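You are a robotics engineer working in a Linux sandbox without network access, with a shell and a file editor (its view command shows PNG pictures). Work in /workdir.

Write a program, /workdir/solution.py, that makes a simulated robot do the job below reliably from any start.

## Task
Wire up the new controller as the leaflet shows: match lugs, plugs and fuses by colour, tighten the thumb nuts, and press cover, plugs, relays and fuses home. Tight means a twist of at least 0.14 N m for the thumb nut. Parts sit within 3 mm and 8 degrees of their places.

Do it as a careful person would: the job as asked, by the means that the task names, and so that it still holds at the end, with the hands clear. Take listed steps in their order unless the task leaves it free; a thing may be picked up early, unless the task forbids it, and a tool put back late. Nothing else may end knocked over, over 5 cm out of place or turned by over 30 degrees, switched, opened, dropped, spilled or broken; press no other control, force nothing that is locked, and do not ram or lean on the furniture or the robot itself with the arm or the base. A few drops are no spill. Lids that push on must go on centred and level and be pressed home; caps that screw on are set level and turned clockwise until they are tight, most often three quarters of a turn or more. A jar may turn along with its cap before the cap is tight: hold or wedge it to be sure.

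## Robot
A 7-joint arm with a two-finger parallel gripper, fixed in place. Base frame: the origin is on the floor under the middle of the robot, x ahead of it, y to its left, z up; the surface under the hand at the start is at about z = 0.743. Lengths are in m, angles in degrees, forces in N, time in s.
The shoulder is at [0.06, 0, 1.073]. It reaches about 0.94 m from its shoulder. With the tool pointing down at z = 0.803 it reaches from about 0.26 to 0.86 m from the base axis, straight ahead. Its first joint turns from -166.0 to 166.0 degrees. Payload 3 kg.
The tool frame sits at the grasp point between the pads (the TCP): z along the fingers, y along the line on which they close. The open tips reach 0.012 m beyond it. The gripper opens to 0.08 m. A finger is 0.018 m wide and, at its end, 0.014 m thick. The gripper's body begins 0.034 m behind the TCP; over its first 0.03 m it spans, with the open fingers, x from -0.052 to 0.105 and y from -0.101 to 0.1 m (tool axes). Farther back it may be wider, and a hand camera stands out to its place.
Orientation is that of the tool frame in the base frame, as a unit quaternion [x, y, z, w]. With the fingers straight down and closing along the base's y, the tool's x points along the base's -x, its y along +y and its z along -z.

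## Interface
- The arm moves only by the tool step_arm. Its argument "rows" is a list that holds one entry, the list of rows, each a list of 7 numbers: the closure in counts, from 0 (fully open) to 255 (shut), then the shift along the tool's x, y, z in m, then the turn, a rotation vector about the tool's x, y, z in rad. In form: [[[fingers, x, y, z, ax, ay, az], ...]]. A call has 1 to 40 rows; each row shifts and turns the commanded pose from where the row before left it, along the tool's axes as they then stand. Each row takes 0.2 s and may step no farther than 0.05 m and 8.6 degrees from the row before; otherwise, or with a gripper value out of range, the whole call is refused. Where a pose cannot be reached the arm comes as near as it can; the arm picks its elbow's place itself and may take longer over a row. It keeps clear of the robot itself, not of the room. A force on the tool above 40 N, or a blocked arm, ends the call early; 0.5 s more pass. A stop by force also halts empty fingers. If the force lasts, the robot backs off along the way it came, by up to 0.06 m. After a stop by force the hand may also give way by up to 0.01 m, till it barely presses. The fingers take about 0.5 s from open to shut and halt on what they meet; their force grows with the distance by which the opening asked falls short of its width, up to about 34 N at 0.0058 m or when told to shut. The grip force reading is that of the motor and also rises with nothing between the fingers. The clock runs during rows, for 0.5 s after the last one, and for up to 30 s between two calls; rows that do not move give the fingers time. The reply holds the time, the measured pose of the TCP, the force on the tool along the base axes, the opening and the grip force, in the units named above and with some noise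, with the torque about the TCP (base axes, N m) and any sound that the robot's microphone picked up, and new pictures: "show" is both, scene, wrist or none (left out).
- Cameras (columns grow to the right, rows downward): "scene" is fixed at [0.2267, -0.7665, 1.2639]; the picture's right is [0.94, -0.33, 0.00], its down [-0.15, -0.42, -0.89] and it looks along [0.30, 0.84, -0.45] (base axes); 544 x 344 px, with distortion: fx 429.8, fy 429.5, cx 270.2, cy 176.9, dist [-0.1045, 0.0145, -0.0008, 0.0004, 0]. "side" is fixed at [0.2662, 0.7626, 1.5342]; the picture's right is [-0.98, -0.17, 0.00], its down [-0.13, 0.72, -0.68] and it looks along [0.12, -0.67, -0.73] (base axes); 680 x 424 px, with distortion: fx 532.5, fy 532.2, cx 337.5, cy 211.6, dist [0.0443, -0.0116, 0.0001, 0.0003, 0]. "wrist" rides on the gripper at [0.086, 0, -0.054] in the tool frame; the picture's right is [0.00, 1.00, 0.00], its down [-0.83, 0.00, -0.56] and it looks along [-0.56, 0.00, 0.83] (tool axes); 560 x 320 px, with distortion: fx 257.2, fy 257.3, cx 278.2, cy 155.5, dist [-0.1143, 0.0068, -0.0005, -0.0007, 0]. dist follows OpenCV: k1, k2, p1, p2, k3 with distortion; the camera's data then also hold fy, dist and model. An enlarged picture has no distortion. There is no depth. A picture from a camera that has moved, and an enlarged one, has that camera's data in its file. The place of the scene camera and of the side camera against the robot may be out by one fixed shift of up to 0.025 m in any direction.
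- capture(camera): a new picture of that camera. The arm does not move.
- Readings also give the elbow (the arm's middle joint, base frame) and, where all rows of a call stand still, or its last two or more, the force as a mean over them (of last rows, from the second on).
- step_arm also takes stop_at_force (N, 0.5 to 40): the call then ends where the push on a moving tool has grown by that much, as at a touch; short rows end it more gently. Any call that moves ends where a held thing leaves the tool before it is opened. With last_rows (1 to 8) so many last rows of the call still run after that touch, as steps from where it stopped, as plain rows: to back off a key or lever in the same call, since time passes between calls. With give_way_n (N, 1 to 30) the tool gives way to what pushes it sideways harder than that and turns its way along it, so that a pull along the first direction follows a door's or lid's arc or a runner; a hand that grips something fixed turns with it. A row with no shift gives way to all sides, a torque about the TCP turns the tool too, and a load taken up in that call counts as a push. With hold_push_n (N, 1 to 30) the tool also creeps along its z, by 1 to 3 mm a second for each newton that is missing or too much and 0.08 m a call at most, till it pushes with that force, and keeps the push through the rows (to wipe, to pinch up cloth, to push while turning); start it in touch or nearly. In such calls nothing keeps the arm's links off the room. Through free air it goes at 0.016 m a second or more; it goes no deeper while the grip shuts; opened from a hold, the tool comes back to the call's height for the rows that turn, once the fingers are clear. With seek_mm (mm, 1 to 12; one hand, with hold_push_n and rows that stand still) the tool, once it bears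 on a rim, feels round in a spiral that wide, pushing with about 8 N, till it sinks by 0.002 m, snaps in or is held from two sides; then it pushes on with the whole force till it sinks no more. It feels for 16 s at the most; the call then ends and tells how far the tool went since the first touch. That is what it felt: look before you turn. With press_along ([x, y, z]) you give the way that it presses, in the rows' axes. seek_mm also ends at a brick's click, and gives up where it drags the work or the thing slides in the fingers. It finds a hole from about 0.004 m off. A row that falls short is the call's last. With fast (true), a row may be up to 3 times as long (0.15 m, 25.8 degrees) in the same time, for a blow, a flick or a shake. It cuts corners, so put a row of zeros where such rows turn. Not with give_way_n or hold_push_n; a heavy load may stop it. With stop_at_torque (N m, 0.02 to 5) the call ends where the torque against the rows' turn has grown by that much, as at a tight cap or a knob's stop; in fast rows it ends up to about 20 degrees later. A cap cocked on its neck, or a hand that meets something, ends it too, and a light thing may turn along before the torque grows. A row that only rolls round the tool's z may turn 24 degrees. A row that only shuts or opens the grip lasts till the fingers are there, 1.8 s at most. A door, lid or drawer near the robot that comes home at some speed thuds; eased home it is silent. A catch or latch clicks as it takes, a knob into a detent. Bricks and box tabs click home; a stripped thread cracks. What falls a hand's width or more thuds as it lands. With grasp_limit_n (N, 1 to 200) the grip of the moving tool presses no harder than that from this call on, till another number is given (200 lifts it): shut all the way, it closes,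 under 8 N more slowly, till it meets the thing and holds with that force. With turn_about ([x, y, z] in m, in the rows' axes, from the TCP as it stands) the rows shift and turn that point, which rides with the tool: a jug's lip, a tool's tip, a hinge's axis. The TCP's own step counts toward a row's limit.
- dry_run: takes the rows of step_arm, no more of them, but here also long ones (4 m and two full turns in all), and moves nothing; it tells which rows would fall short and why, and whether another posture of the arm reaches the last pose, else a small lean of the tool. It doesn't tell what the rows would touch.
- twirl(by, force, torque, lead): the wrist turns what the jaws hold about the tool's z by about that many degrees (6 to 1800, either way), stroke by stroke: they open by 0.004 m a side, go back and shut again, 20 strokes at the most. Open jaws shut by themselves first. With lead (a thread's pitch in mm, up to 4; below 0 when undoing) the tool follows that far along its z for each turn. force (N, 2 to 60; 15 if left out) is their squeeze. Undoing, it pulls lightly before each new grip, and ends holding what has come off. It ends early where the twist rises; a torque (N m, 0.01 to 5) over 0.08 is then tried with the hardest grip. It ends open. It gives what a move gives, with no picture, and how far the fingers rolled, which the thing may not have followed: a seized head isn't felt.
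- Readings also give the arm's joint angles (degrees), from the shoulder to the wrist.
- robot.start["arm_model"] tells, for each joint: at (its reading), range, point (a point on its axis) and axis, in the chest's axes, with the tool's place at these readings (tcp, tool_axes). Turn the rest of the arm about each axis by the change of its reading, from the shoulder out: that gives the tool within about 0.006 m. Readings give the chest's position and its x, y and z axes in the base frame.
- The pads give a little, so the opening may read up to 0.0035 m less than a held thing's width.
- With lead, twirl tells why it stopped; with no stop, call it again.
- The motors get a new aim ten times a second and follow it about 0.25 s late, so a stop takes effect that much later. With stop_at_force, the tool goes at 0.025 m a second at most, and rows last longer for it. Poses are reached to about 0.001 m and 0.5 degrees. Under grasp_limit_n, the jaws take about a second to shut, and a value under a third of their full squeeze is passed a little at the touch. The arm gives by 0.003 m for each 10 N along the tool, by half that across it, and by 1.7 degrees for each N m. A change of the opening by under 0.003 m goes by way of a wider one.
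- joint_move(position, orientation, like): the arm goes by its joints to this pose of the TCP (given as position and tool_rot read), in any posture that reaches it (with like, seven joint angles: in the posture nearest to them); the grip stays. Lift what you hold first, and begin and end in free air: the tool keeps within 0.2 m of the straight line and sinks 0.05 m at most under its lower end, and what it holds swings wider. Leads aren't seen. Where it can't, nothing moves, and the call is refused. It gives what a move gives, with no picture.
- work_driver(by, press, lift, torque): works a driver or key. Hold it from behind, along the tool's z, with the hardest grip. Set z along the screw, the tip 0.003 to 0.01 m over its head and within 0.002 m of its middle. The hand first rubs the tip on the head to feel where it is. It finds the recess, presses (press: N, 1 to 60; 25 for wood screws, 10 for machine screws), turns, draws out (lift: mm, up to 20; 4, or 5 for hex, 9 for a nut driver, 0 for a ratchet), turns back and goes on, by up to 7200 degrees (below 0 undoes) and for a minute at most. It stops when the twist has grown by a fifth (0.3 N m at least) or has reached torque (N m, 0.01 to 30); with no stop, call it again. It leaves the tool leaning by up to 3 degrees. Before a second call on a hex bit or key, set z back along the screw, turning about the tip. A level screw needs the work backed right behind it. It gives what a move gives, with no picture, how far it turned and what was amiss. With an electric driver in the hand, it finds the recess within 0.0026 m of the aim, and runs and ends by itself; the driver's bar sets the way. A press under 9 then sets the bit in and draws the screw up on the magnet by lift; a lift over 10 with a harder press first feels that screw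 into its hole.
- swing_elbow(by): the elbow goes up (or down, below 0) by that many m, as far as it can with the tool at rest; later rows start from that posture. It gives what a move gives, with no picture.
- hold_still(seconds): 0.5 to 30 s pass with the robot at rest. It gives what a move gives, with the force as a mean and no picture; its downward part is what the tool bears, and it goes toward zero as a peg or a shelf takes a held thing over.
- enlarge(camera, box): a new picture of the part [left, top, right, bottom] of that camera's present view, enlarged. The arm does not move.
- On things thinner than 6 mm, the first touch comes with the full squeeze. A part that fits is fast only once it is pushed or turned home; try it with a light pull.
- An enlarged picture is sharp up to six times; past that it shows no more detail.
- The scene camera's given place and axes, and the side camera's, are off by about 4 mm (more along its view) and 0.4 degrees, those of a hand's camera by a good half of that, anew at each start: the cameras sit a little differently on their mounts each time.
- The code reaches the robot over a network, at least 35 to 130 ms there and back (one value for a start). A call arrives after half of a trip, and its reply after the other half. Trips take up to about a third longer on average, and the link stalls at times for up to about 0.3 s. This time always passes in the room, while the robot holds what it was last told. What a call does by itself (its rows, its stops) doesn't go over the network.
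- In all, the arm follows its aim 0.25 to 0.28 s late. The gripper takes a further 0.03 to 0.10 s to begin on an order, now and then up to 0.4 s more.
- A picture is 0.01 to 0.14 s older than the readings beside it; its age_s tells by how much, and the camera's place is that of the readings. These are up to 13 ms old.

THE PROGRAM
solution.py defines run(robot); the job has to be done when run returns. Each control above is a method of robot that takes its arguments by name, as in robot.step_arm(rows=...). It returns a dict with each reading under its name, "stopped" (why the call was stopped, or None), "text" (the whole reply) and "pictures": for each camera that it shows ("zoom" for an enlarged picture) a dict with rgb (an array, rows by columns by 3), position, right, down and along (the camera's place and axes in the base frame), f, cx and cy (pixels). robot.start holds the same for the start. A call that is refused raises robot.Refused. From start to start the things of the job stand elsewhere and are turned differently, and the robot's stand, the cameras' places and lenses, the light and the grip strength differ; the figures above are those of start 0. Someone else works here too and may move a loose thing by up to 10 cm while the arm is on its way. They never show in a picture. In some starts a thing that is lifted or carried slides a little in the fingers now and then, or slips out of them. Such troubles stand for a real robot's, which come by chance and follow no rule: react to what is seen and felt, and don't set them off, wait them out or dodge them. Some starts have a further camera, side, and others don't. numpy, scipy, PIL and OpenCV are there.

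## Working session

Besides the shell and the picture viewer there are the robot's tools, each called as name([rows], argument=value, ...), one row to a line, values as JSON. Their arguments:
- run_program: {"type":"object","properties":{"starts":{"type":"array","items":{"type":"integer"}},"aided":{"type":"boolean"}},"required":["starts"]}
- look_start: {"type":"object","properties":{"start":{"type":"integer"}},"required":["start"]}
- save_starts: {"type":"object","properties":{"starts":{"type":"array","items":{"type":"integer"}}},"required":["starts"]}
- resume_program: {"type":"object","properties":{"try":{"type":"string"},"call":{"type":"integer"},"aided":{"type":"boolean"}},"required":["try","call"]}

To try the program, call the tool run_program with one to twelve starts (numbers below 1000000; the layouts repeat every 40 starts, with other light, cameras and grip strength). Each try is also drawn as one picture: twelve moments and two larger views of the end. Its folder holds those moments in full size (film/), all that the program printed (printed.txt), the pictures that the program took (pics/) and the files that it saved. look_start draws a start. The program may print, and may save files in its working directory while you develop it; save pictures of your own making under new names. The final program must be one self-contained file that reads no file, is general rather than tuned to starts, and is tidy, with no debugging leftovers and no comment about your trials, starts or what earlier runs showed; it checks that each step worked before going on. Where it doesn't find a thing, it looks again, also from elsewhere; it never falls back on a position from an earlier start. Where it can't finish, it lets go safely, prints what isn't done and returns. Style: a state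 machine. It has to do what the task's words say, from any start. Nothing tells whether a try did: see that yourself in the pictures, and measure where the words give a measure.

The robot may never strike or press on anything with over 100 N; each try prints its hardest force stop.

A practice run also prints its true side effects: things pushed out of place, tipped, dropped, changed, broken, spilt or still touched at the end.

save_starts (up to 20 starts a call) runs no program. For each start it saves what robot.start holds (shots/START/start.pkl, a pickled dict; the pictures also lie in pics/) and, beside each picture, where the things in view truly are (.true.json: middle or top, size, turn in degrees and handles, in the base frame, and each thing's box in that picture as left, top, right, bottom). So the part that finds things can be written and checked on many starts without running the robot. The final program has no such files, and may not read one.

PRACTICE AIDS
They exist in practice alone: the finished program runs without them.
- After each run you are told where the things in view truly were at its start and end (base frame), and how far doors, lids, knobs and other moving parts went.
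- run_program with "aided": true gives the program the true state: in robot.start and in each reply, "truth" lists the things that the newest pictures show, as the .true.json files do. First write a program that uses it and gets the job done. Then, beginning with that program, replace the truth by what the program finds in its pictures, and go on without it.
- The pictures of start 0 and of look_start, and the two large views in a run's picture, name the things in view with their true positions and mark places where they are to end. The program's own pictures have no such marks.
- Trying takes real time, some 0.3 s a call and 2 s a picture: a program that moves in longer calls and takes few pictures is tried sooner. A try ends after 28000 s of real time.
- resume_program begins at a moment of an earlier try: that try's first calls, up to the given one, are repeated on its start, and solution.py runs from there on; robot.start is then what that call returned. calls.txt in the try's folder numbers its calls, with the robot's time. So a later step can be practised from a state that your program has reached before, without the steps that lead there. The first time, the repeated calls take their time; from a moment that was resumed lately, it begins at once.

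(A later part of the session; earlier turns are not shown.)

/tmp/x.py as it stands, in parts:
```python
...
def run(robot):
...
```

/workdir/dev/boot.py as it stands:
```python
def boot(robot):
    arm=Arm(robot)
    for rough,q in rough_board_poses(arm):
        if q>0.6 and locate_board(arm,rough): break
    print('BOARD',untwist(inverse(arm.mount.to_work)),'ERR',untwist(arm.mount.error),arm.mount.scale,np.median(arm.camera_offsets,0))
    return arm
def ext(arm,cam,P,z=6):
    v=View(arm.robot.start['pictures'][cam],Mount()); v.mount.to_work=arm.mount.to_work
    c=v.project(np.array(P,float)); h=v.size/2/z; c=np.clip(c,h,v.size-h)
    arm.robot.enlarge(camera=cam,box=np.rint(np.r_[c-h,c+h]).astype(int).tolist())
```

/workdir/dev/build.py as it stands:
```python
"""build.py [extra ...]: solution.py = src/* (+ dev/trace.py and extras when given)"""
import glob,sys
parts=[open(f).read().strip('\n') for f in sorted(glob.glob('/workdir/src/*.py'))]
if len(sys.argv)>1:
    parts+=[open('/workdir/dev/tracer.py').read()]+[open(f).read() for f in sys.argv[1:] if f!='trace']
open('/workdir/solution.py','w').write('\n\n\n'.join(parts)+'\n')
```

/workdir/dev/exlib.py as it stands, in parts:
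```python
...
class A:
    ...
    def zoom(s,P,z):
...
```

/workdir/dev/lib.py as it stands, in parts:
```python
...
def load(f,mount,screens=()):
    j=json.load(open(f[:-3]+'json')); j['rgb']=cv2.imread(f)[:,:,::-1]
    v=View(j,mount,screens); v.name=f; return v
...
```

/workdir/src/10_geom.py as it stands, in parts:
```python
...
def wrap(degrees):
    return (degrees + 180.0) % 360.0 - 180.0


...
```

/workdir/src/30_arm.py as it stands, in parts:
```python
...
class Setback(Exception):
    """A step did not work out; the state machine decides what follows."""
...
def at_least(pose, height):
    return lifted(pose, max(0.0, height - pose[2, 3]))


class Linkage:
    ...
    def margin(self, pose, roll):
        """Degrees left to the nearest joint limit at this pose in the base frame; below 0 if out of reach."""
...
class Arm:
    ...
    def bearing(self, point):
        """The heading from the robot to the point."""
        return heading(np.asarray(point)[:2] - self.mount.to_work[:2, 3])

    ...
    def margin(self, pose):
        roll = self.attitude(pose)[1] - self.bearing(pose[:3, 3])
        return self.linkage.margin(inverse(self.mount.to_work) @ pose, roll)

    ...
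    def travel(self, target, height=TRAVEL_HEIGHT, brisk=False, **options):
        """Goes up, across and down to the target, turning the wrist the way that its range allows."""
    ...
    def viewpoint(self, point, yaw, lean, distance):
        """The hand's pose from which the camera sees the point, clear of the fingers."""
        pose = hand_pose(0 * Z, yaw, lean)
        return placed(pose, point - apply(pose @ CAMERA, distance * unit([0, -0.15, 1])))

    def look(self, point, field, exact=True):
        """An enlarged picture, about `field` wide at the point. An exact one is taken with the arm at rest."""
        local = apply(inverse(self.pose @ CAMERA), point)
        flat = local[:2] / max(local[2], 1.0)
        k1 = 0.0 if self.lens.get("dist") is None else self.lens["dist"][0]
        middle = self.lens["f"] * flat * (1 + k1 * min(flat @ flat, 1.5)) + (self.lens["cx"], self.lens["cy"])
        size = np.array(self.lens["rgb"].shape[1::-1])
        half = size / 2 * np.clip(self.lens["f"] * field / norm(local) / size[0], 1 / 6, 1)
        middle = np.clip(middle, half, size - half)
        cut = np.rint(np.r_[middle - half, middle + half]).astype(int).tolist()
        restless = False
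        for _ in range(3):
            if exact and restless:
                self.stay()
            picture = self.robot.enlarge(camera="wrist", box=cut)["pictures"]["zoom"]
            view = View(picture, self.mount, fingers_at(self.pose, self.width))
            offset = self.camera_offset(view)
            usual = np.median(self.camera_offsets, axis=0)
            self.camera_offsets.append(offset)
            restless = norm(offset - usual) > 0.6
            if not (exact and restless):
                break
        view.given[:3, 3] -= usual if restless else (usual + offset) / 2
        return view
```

View /workdir/start0/pics/000_side.png

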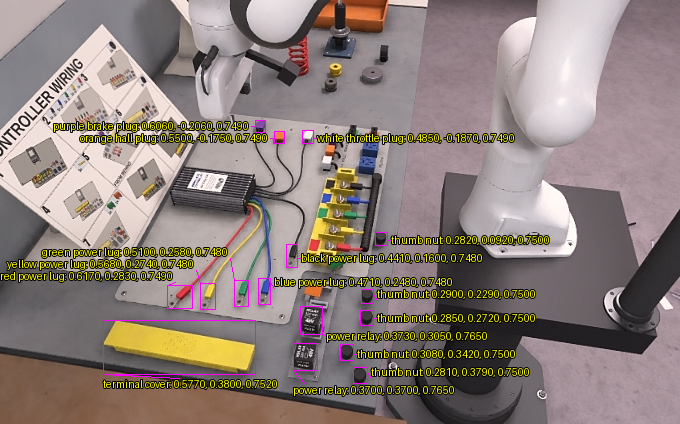

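```bash
cd /workdir && ls runs && ls runs/007_start1 runs/007_start1/pics | head -80 && cat dev/stats.py dev/mont.py dev/m_dims.py && python3 -c "
import json
j=json.load(open('shots/1/pics/000_scene.true.json'))
print(json.dumps(j)[:3000])"; nproc
```

```text
002_start1
004_start0
005_start0
006_start0
007_start1
008_start2
008_start3
008_start4
008_start5
009_start1
runs/007_start1:
calls.txt
film
film.png
pics
printed.txt
solution.py

runs/007_start1/pics:
000_scene.json
000_scene.png
000_side.json
000_side.png
000_wrist.json
000_wrist.png
003_zoom.json
003_zoom.png
005_zoom.json
005_zoom.png
008_zoom.json
008_zoom.png
010_zoom.json
010_zoom.png
012_zoom.json
012_zoom.png
014_zoom.json
014_zoom.png
017_zoom.json
017_zoom.png
021_zoom.json
021_zoom.png
023_zoom.json
023_zoom.png
025_zoom.json
025_zoom.png
028_zoom.json
028_zoom.png
030_zoom.json
030_zoom.png
032_zoom.json
032_zoom.png
035_zoom.json
035_zoom.png
038_zoom.json
038_zoom.png
041_zoom.json
041_zoom.png
043_zoom.json
043_zoom.png
045_zoom.json
045_zoom.png
047_zoom.json
047_zoom.png
050_zoom.json
050_zoom.png
052_zoom.json
052_zoom.png
056_zoom.json
056_zoom.png
058_zoom.json
058_zoom.png
061_zoom.json
061_zoom.png
063_zoom.json
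063_zoom.png
065_zoom.json
065_zoom.png
067_zoom.json
067_zoom.png
070_zoom.json
070_zoom.png
074_zoom.json
074_zoom.png
076_zoom.json
076_zoom.png
078_zoom.json
078_zoom.png
080_zoom.json
080_zoom.png
082_zoom.json
import json,glob,pickle,collections,numpy as np
for s in range(40):
    th={}
    for f in glob.glob(f'shots/{s}/pics/*.true.json'):
        for t in json.load(open(f))['things']:
            th[(t['name'],tuple(t.get('centre',t.get('top'))))]=t
    d=pickle.load(open(f'shots/{s}/start.pkl','rb'))
    pl=[t for k,t in th.items() if 'plug' in k[0]]
    w=d['pictures']['wrist']
    print(s,len(th),len(d['pictures']),np.round(d['position'],2),'yaw',round(np.mean([t['yaw'] for t in pl])),np.round(np.mean([t['centre'][:2] for t in pl],0),2),'rel',[(t['tilt'],t['centre'][2]) for k,t in th.items() if 'relay' in k[0]],'odd',[(k[0][:6],t['tilt'],t['centre'][2]) for k,t in th.items() if 'relay' not in k[0] and 'plug' not in k[0] and t['tilt']>2],w['rgb'].shape[:2],w['f'])
import sys,cv2,numpy as np
# mont.py out cols scale [rot] files...
out,cols,sc=sys.argv[1],int(sys.argv[2]),float(sys.argv[3]); fs=sys.argv[4:]
rot=False
if fs[0]=='rot': rot=True; fs=fs[1:]
ims=[cv2.imread(f) for f in fs]
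if rot: ims=[i[::-1,::-1].copy() for i in ims]
ims=[cv2.resize(i,None,fx=sc,fy=sc,interpolation=cv2.INTER_CUBIC if sc>1 else cv2.INTER_AREA) for i in ims]
h=max(i.shape[0] for i in ims);w=max(i.shape[1] for i in ims)
rows=(len(ims)+cols-1)//cols
M=np.zeros((rows*h,cols*w,3),np.uint8)
for k,(i,f) in enumerate(zip(ims,fs)):
    t=f.split('/')[-1][:-4]
    cv2.putText(i,t,(2,12),0,0.42,(0,0,0),3);cv2.putText(i,t,(2,12),0,0.42,(0,255,255),1)
    M[k//cols*h:k//cols*h+i.shape[0],k%cols*w:k%cols*w+i.shape[1]]=i
cv2.imwrite(out,M)
from lib import *
def dims(shape,items,which,slack,reaches=(6,4,3,2,2),sym=(0,1)):
    """items: [(pose,[views])]; fits limits of solids in `which`"""
    P0=shape.points.copy()
    lims={k:np.array([shape.points[shape.owner==k].min(0),shape.points[shape.owner==k].max(0)]) if k<0 else np.array([shape.solids[k].corners.min(0),shape.solids[k].corners.max(0)]) for k in which}
    n=6*len(items); x=np.zeros(n+6*len(which))
    def pts(x):
        P=P0.copy()
        for j,k in enumerate(which):
            d=x[n+6*j:n+6*j+6].reshape(2,3); s=shape.owner==k; lo,hi=lims[k]
            t=(P0[s]-lo)/np.maximum(hi-lo,1e-3); P[s]+=d[0]*(1-t)+d[1]*t
        return P
    for reach in reaches:
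        ms=[]
        for i,(T,vs) in enumerate(items):
            for v in vs:
                shape.points=P0; T2=T@twist(x[6*i:6*i+6]); idx=shape.visible(v,T2)
                class S: points=pts(x); tangents=shape.tangents; visible=staticmethod(lambda *a:idx)
                ms.append((i,EdgeMatch(v,S,T2,reach)))
        def err(c):
            P=pts(x+c); o=[]
            for i,m in ms: m.points=P[m.index]; o.append(m.errors(items[i][0]@twist((x+c)[6*i:6*i+6])))
            return np.concatenate(o)
        def prior(c):
            y=x+c; d=y[n:].reshape(-1,2,3)
            return np.r_[y[:n]/np.tile(slack,len(items)),y[n:]/2,d.sum(1)[:,list(sym)].ravel()*100,d[0].sum(0)*100]
        x=x+robust_step(err,len(x),np.concatenate([m.weight for _,m in ms]),max(.5,reach/4),prior)
    print('med',np.median(abs(err(0))))
    for j,k in enumerate(which): print(' solid',k,(lims[k]+x[n+6*j:n+6*j+6].reshape(2,3)).T.round(2).tolist())
    shape.points=P0
    out=[T@twist(x[6*i:6*i+6]) for i,(T,_) in enumerate(items)]
    for T in out: print(' pose',untwist(T))
    return out
if __name__=='__main__':
    from m_parts import mount
    fs=sorted(glob.glob('/workdir/runs/007_start1/pics/*zoom.png'))
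    V=lambda k,n=4:[load(fs[k+7*i],mount) for i in range(n)]
    ims=[]
    def go(name,shape,items,which,sym=(0,1),slack=(3,3,3,3,3,3)):
        print(name)
        items=[(fit(shape,T,vs,slack,(3,2,2,1.4,1,.6))[0],vs) for T,vs in items]
        Ts=dims(shape,items,which,slack,sym=sym)
        for v in items[0][1][1:4:2]:
            im=draw(v,[(shape,Ts[0])],1.5,rot=False); c=(v.project(Ts[0][:3,3])*1.5).astype(int)
            ims.append(cv2.getRectSubPix(im,(420,330),tuple(map(float,c)))[::-1,::-1])
    go('fuse',FUSE,[(shift(-5,170,24),V(0)),(shift(-5,212,24),V(0))],[0,1])
    go('relay',RELAY,[(frame((62,267,13),-Y,X),V(1,5)),(shift(-5,320,28),V(2))],[0,1])
    go('nut',NUT,[(shift(-74,206,-3),V(3,5))],[0],slack=(3,3,.01,.01,.01,.01))
    go('lug',LUG,[(shift(104,183,5.5)@turn(Z,97),V(4))],[0,1,2,-1],sym=(1,),slack=(3,3,3,.1,.1,3))
    go('plug',PLUG,[(shift(110,-216,6.5)@turn(Z,-86),V(6))],[0,1],sym=(1,),slack=(3,3,3,.1,.1,3))
    go('cover',COVER,[(shift(247,366,21)@turn(Z,-1),V(5))],[0],slack=(3,3,3,.1,.1,3))
    sheet(ims,4)
{"time_s": 0.0, "things": [{"name": "red power lug", "centre": [0.602, 0.255, 0.748], "size": [0.054, 0.016, 0.011], "yaw": -97.0, "tilt": 0, "foot_top_z": [0.743, 0.754], "box": [164, 227, 184, 239]}, {"name": "yellow power lug", "centre": [0.573, 0.19, 0.748], "size": [0.054, 0.016, 0.011], "yaw": 79.0, "tilt": 0, "foot_top_z": [0.743, 0.754], "box": [193, 220, 213, 230]}, {"name": "green power lug", "centre": [0.53, 0.214, 0.748], "size": [0.054, 0.016, 0.011], "yaw": -94.0, "tilt": 0, "foot_top_z": [0.743, 0.754], "box": [202, 227, 220, 240]}, {"name": "blue power lug", "centre": [0.479, 0.241, 0.748], "size": [0.054, 0.016, 0.011], "yaw": -83.0, "tilt": 0, "foot_top_z": [0.743, 0.754], "box": [215, 239, 231, 253]}, {"name": "black power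 lug", "centre": [0.458, 0.075, 0.749], "size": [0.054, 0.016, 0.011], "yaw": -71.0, "tilt": 0, "foot_top_z": [0.743, 0.754], "box": [266, 210, 275, 221]}, {"name": "thumb nut", "centre": [0.3, 0.387, 0.75], "size": [0.021, 0.021, 0.02], "yaw": -64.0, "tilt": 0, "foot_top_z": [0.74, 0.76], "box": [254, 305, 266, 321]}, {"name": "thumb nut", "centre": [0.315, 0.335, 0.75], "size": [0.021, 0.021, 0.02], "yaw": -92.0, "tilt": 0, "foot_top_z": [0.74, 0.76], "box": [262, 286, 274, 301]}, {"name": "thumb nut", "centre": [0.268, 0.309, 0.75], "size": [0.021, 0.021, 0.02], "yaw": -31.0, "tilt": 0, "foot_top_z": [0.74, 0.76], "box": [292, 286, 304, 301]}, {"name": "thumb nut", "centre": [0.301, 0.256, 0.75], "size": [0.021, 0.021, 0.02], "yaw": -86.0, "tilt": 0, "foot_top_z": [0.74, 0.76], "box": [289, 267, 301, 280]}, {"name": "thumb nut", "centre": [0.289, 0.209, 0.75], "size": [0.021, 0.021, 0.02], "yaw": -118.0, "tilt": 0, "foot_top_z": [0.74, 0.76], "box": [306, 256, 316, 269]}, {"name": "terminal cover", "centre": [0.622, 0.416, 0.752], "size": [0.242, 0.044, 0.024], "yaw": -1.0, "tilt": 0, "foot_top_z": [0.74, 0.764], "box": [66, 238, 165, 292]}, {"name": "white throttle plug", "centre": [0.485, -0.168, 0.749], "size": [0.02, 0.013, 0.038], "yaw": 4.0, "tilt": 90, "foot_top_z": [0.743, 0.756], "box": [300, 175, 310, 183]}, {"name": "orange hall plug", "centre": [0.534, -0.203, 0.749], "size": [0.02, 0.013, 0.038], "yaw": -4.0, "tilt": 90, "foot_top_z": [0.743, 0.756], "box": [290, 168, 301, 176]}, {"name": "purple brake plug", "centre": [0.581, -0.178, 0.749], "size": [0.02, 0.013, 0.038], "yaw": 4.0, "tilt": 90, "foot_top_z": [0.743, 0.756], "box": [273, 168, 282, 175]}, {"name": "power relay", "centre": [0.37, 0.37, 0.765], "size": [0.029, 0.031, 0.04], "yaw": -90.0, "tilt":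 0, "foot_top_z": [0.745, 0.785], "box": [218, 273, 242, 299]}, {"name": "power relay", "centre": [0.431, 0.317, 0.756], "size": [0.029, 0.031, 0.04], "yaw": 90.0, "tilt": 90, "foot_top_z": [0.74, 0.772], "box": [207, 254, 231, 279]}]}
2
```

```bash
cd /workdir && python3 - <<'E'
import glob,subprocess
fs=sorted(glob.glob('runs/007_start1/pics/*zoom.png'))
sel=[fs[i] for i in (7,8,9,10,11,13,14,15,18)]
subprocess.run(['python3','dev/mont.py','/tmp/m.png','3','0.9','rot']+sel)
E
ls runs/008_start2/pics runs/009_start1; cat runs/009_start1/trace.txt | head -40; free -g
```

```text
runs/008_start2/pics:
000_scene.json
000_scene.png
000_side.json
000_side.png
000_wrist.json
000_wrist.png
002_zoom.json
002_zoom.png
004_zoom.json
004_zoom.png
007_zoom.json
007_zoom.png
009_zoom.json
009_zoom.png
011_zoom.json
011_zoom.png
014_zoom.json
014_zoom.png
016_zoom.json
016_zoom.png

runs/009_start1:
calls.txt
film
film.png
log.pkl
pics
printed.txt
solution.py
trace.txt
  #1 t2 travel<locate_board<boot p[ 71.8 -78.1 264.3] y-0 l30 d[-0.8  1.3 -0. ] F[-0.7  0.2 -0.3] w79.9/0 
  #2 t3 look<locate_board<boot p[ 71.8 -78.1 264.3] y-0 l30 d[-0.8  1.3 -0. ] F[ 0.   0.3 -0.6] w79.9/0 mean force: [-0.06, 0.18, 0.03]
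  #4 t4 look<locate_board<boot p[ 71.8 -78.1 264.3] y-0 l30 d[-0.8  1.3 -0. ] F[ 0.6 -0.1  0.1] w79.9/0 mean force: [-0.21, -0.09, 0.08]
  #5 view 0 locate_board<boot at [  0. -80.  15.]
  #6 t5 travel<locate_board<boot p[103.6   0.1 123.5] y-0 l45 d[-1.6 -0.3 -0.2] F[ 0.7 -0.1  0. ] w79.9/0 
  #7 t6 look<locate_board<boot p[103.9   0.1 123.5] y-0 l45 d[-1.3 -0.3 -0.2] F[-0.5  0.1  0.2] w79.9/0 mean force: [-0.3, -0.17, 0.27]
  #8 view 1 locate_board<boot at [10  0 15]
  #9 t8 travel<locate_board<boot p[ 16.5  78.5 110.7] y-75 l0 d[-0.  -0.6  0.6] F[0.2 0.8 0. ] w79.9/0 
  #10 view 2 locate_board<boot at [12 95 20]
  #11 t10 travel<locate_board<boot p[  -3.3 -189.3  128.6] y0 l8 d[-1.   0.4  0.4] F[-0.5  0.9  0.3] w79.9/0 
  #12 view 3 locate_board<boot at [   5 -190   20]
  #13 t12 travel<locate_board<boot p[   4.8 -183.5  110.2] y90 l0 d[ 0.1 -0.   0.1] F[0.4 0.2 0.1] w79.9/0 
  #15 t13 look<locate_board<boot p[   4.8 -183.4  110.2] y90 l0 d[0.1 0.1 0.1] F[ 0.7 -0.6 -0.9] w79.9/0 mean force: [-0.04, 0.06, -0.31]
  #17 t14 look<locate_board<boot p[   4.8 -183.4  110.2] y90 l0 d[0.1 0.1 0.1] F[ 0.9  1.6 -0.6] w79.9/0 mean force: [-0.12, -0.47, -0.36]
  #18 view 4 locate_board<boot at [   5 -200   20]
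  #19 t16 travel<locate_board<boot p[ -3.9 151.6  99. ] y105 l30 d[-0.  -1.3 -0.8] F[-0.2  0.5  0.6] w79.9/0 
  #20 t16 look<locate_board<boot p[ -3.7 151.2  99.1] y105 l30 d[ 0.2 -1.7 -0.7] F[-0.7 -0.4  0.1] w79.9/0 mean force: [0.0, 0.02, 0.19]
  #22 t17 look<locate_board<boot p[ -3.7 151.2  99.1] y105 l30 d[ 0.2 -1.7 -0.7] F[-0.1 -1.1 -0.3] w79.9/0 mean force: [-0.13, -0.37, 0.26]
  #23 view 5 locate_board<boot at [12 95 20]
BOARD [374.84  49.72 742.85   0.     0.    -0.03] ERR [-1.5   1.05 -4.04 -0.06  0.22  0.04] 1.0000251572165895 [-0.51 -0.5  -0.08]
  #24 t22 travel p[ 120.2 -109.9   17. ] y-0 l0 d[ 0.2  0.1 -1. ] F[ 0.4  0.4 -0.8] w20.6/0 
  #25 t23  p[ 120.  -109.2   16.2] y0 l0 d[0. 0. 0.] F[-0.6  0.9  0.8] w20.6/0 stopped in row 4: the force on the tool changed by as much as was asked; the commanded pose now lies on the row's line, as far along as the tool got
  #26 t24  p[ 120.1 -109.2   16.2] y0 l0 d[0.1 0.  0. ] F[ 0.5 -0.5  0.5] w20.6/0 mean force: [0.03, 0.21, 0.13]
  #27 t26  p[ 120.  -109.1   15.8] y0 l0 d[-0.   0.1  1.6] F[-1.4  0.8  8.6] w20.6/0 
  #28 t27  p[ 119.2 -109.4   15.7] y0 l0 d[0. 0. 0.] F[1.1 1.3 7.1] w20.6/0 mean force: [-3.96, 0.47, 14.16] | stops so far: 1, the hardest at 40 N | stopped in row 3: the force on the tool passed its limit at 40 N (the readings are from after the stop); the commanded pose is now the measured one
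  #29 t31 travel p[ 80.7 310.8  18.2] y-0 l0 d[0.7 0.8 0.2] F[-0.2 -0.5 -0.3] w20.6/0 stops so far: 1, the hardest at 40 N
  #30 t33  p[ 81.4 309.9  14.3] y-0 l0 d[0. 0. 0.] F[-0.   0.4  0.1] w20.6/0 stops so far: 1, the hardest at 40 N | stopped in row 6: the force on the tool changed by as much as was asked; the commanded pose now lies on the row's line, as far along as the tool got
  #31 t34  p[ 81.5 310.   14.5] y-0 l0 d[0.1 0.1 0.2] F[0.1 0.  0.4] w20.6/0 mean force: [-0.01, 0.16, -0.03] | stops so far: 1, the hardest at 40 N
  #32 t35  p[ 81.4 310.   12.1] y-0 l0 d[-0.   0.1 -0.2] F[-0.5 -0.5 -0.6] w20.6/0 stops so far: 1, the hardest at 40 N
  #33 t36  p[ 81.5 310.1  12.3] y-0 l0 d[0.1 0.2 0. ] F[ 0.9 -0.4 -0.6] w20.6/0 mean force: [-0.42, 0.04, -0.1] | stops so far: 1, the hardest at 40 N
  #34 t38 travel p[100.   99.5 120.8] y0 l0 d[ 0.  -0.5  0.8] F[ 0.2  0.3 -0.7] w0.0/30 stops so far: 1, the hardest at 40 N
  #35 view 6  at [100. 100. 121.]
  #37 t42 travel p[100.1  99.7 120.5] y90 l0 d[ 0.1 -0.3  0.5] F[ 0.4 -0.7  0.1] w50.4/0 stops so far: 1, the hardest at 40 N
  #38 view 7  at [100. 100. 121.]
  #40 t45 travel p[246.7 366.4  71.3] y-1 l0 d[-0.3  0.4  1.3] F[ 0.1 -0.5  0.8] w69.9/0 stops so far: 1, the hardest at 40 N
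  #41 t46 look p[246.7 366.3  71.3] y-1 l0 d[-0.3  0.3  1.3] F[ 0.2 -0.5 -0.5] w69.9/0 mean force: [-0.01, 0.48, 0.14] | stops so far: 1, the hardest at 40 N
  #42 view 8  at [247. 366.  20.]
  #43 t49  p[246.4 366.   18.4] y-1 l0 d[-0.6 -0.   0.4] F[ 0.6  0.9 -0.5] w69.9/0 stops so far: 1, the hardest at 40 N
  #44 t50  p[246.3 366.2  19.7] y-1 l0 d[-0.7  0.2  1.7] F[ 0.3 -0.4  0.4] w43.7/40 mean force: [0.15, -0.49, 0.15] | stops so far: 1, the hardest at 40 N
  #45 t51  p[246.9 366.2  78.9] y-1 l0 d[-0.1  0.2  0.9] F[-0.   0.6  0.2] w43.7/40 stops so far: 1, the hardest at 40 N
               total        used        free      shared  buff/cache   available
Mem:               3           0           3           0           0           3
Swap:              0           0           0
```

View /tmp/m.png

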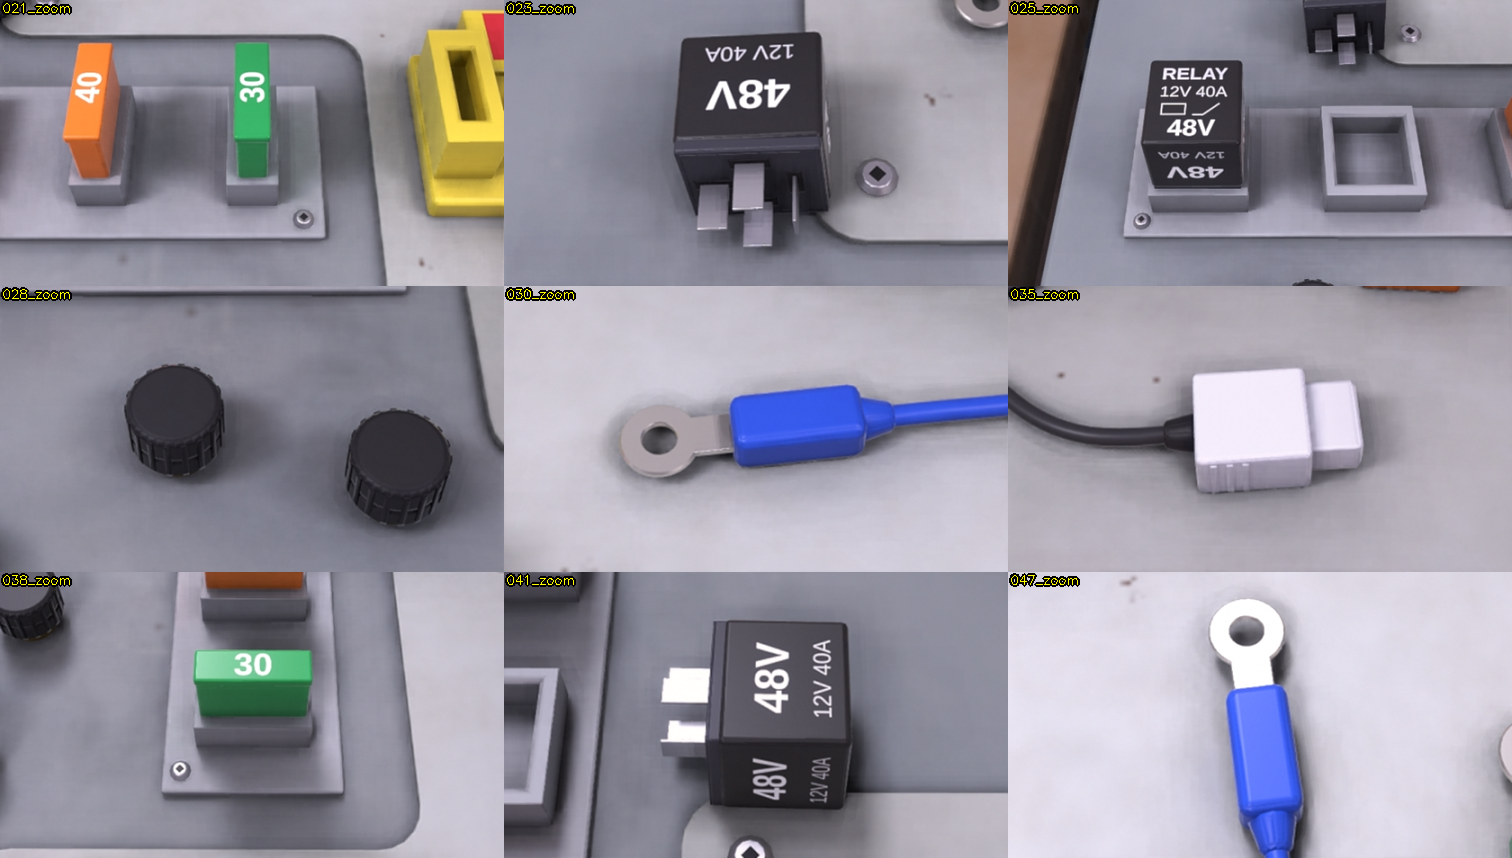

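```bash
cd /workdir && python3 dev/mont.py /tmp/m.png 3 0.9 rot runs/008_start2/pics/0{04,07,11}_zoom.png runs/008_start3/pics/0{04,07,11}_zoom.png runs/008_start4/pics/0{04,07,11}_zoom.png; ls runs/008_start[345]/pics/*zoom.png | wc -l
```

```text
21[ WARN:0@0.059] global loadsave.cpp:275 findDecoder imread_('runs/008_start4/pics/011_zoom.png'): can't open/read file: check file path/integrity
Traceback (most recent call last):
  File "/workdir/dev/mont.py", line 7, in <module>
    if rot: ims=[i[::-1,::-1].copy() for i in ims]
                 ~^^^^^^^^^^^
TypeError: 'NoneType' object is not subscriptable
```

View /tmp/m.png

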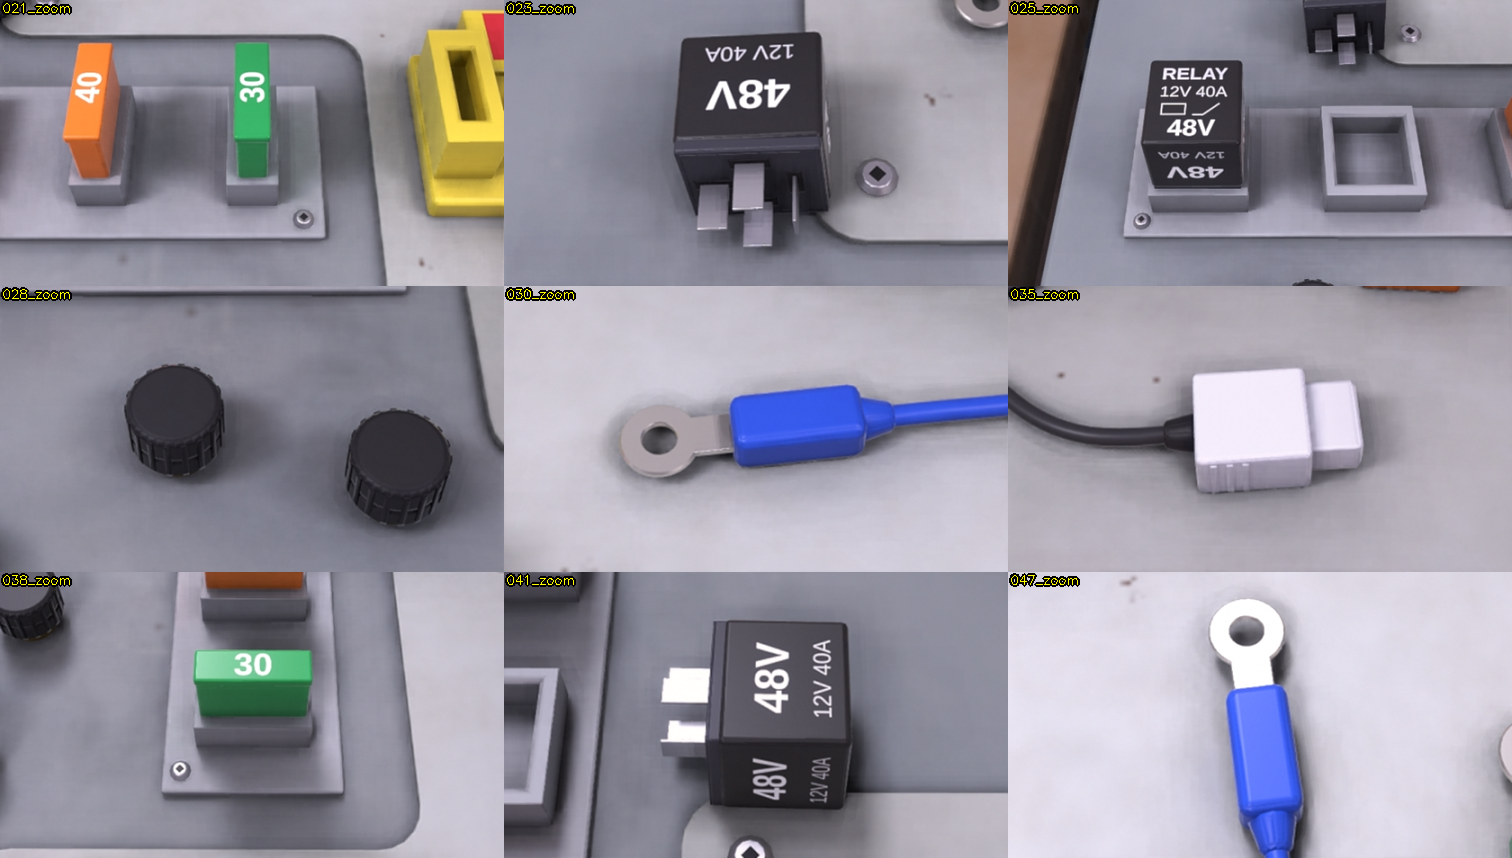

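```bash
cd /workdir && python3 - <<'E'
s=open('src/30_arm.py').read()
s=s.replace('''    def look(self, point, field, exact=True):''','''    def outlook(self, point, yaw, lean, distance):
        """The viewpoint within reach that is most like the one asked for."""
        turned = wrap(self.bearing(point) - yaw)
        for less, share in sorted(itertools.product((0, 13, 26, 40, 55), (0, 0.3, 0.6, 1)), key=lambda c: c[0] + 45 * c[1]):
            pose = self.viewpoint(point, yaw + share * turned, lean - less, distance)
            if self.margin(at_least(pose, self.TRAVEL_HEIGHT)) > 3:
                return pose
        raise Setback("no view of the place is within reach")

    def look(self, point, field, exact=True):''')
open('src/30_arm.py','w').write(s)
E
mkdir -p ex; cat > ex/survey.py <<'E'
def run(robot):
    arm=boot(robot)
    for p,f,extra in (((160,-200,5),400,[]),((150,150,5),400,[]),((220,370,10),560,[]),((-20,210,10),440,[(-5,180,15),(-5,300,15)])):
        p=np.array(p,float)
        arm.travel(arm.outlook(p,0,26,300),brisk=True)
        arm.look(p,f,exact=False)
        for q in extra: arm.look(np.array(q,float),300)
    for q in (180,290):
        p=np.array((0,q,15.));arm.travel(arm.outlook(p,0,-8,230),brisk=True); arm.look(p,220)
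E
python3 dev/build.py dev/boot.py ex/survey.py
```

```text
(no output)
```

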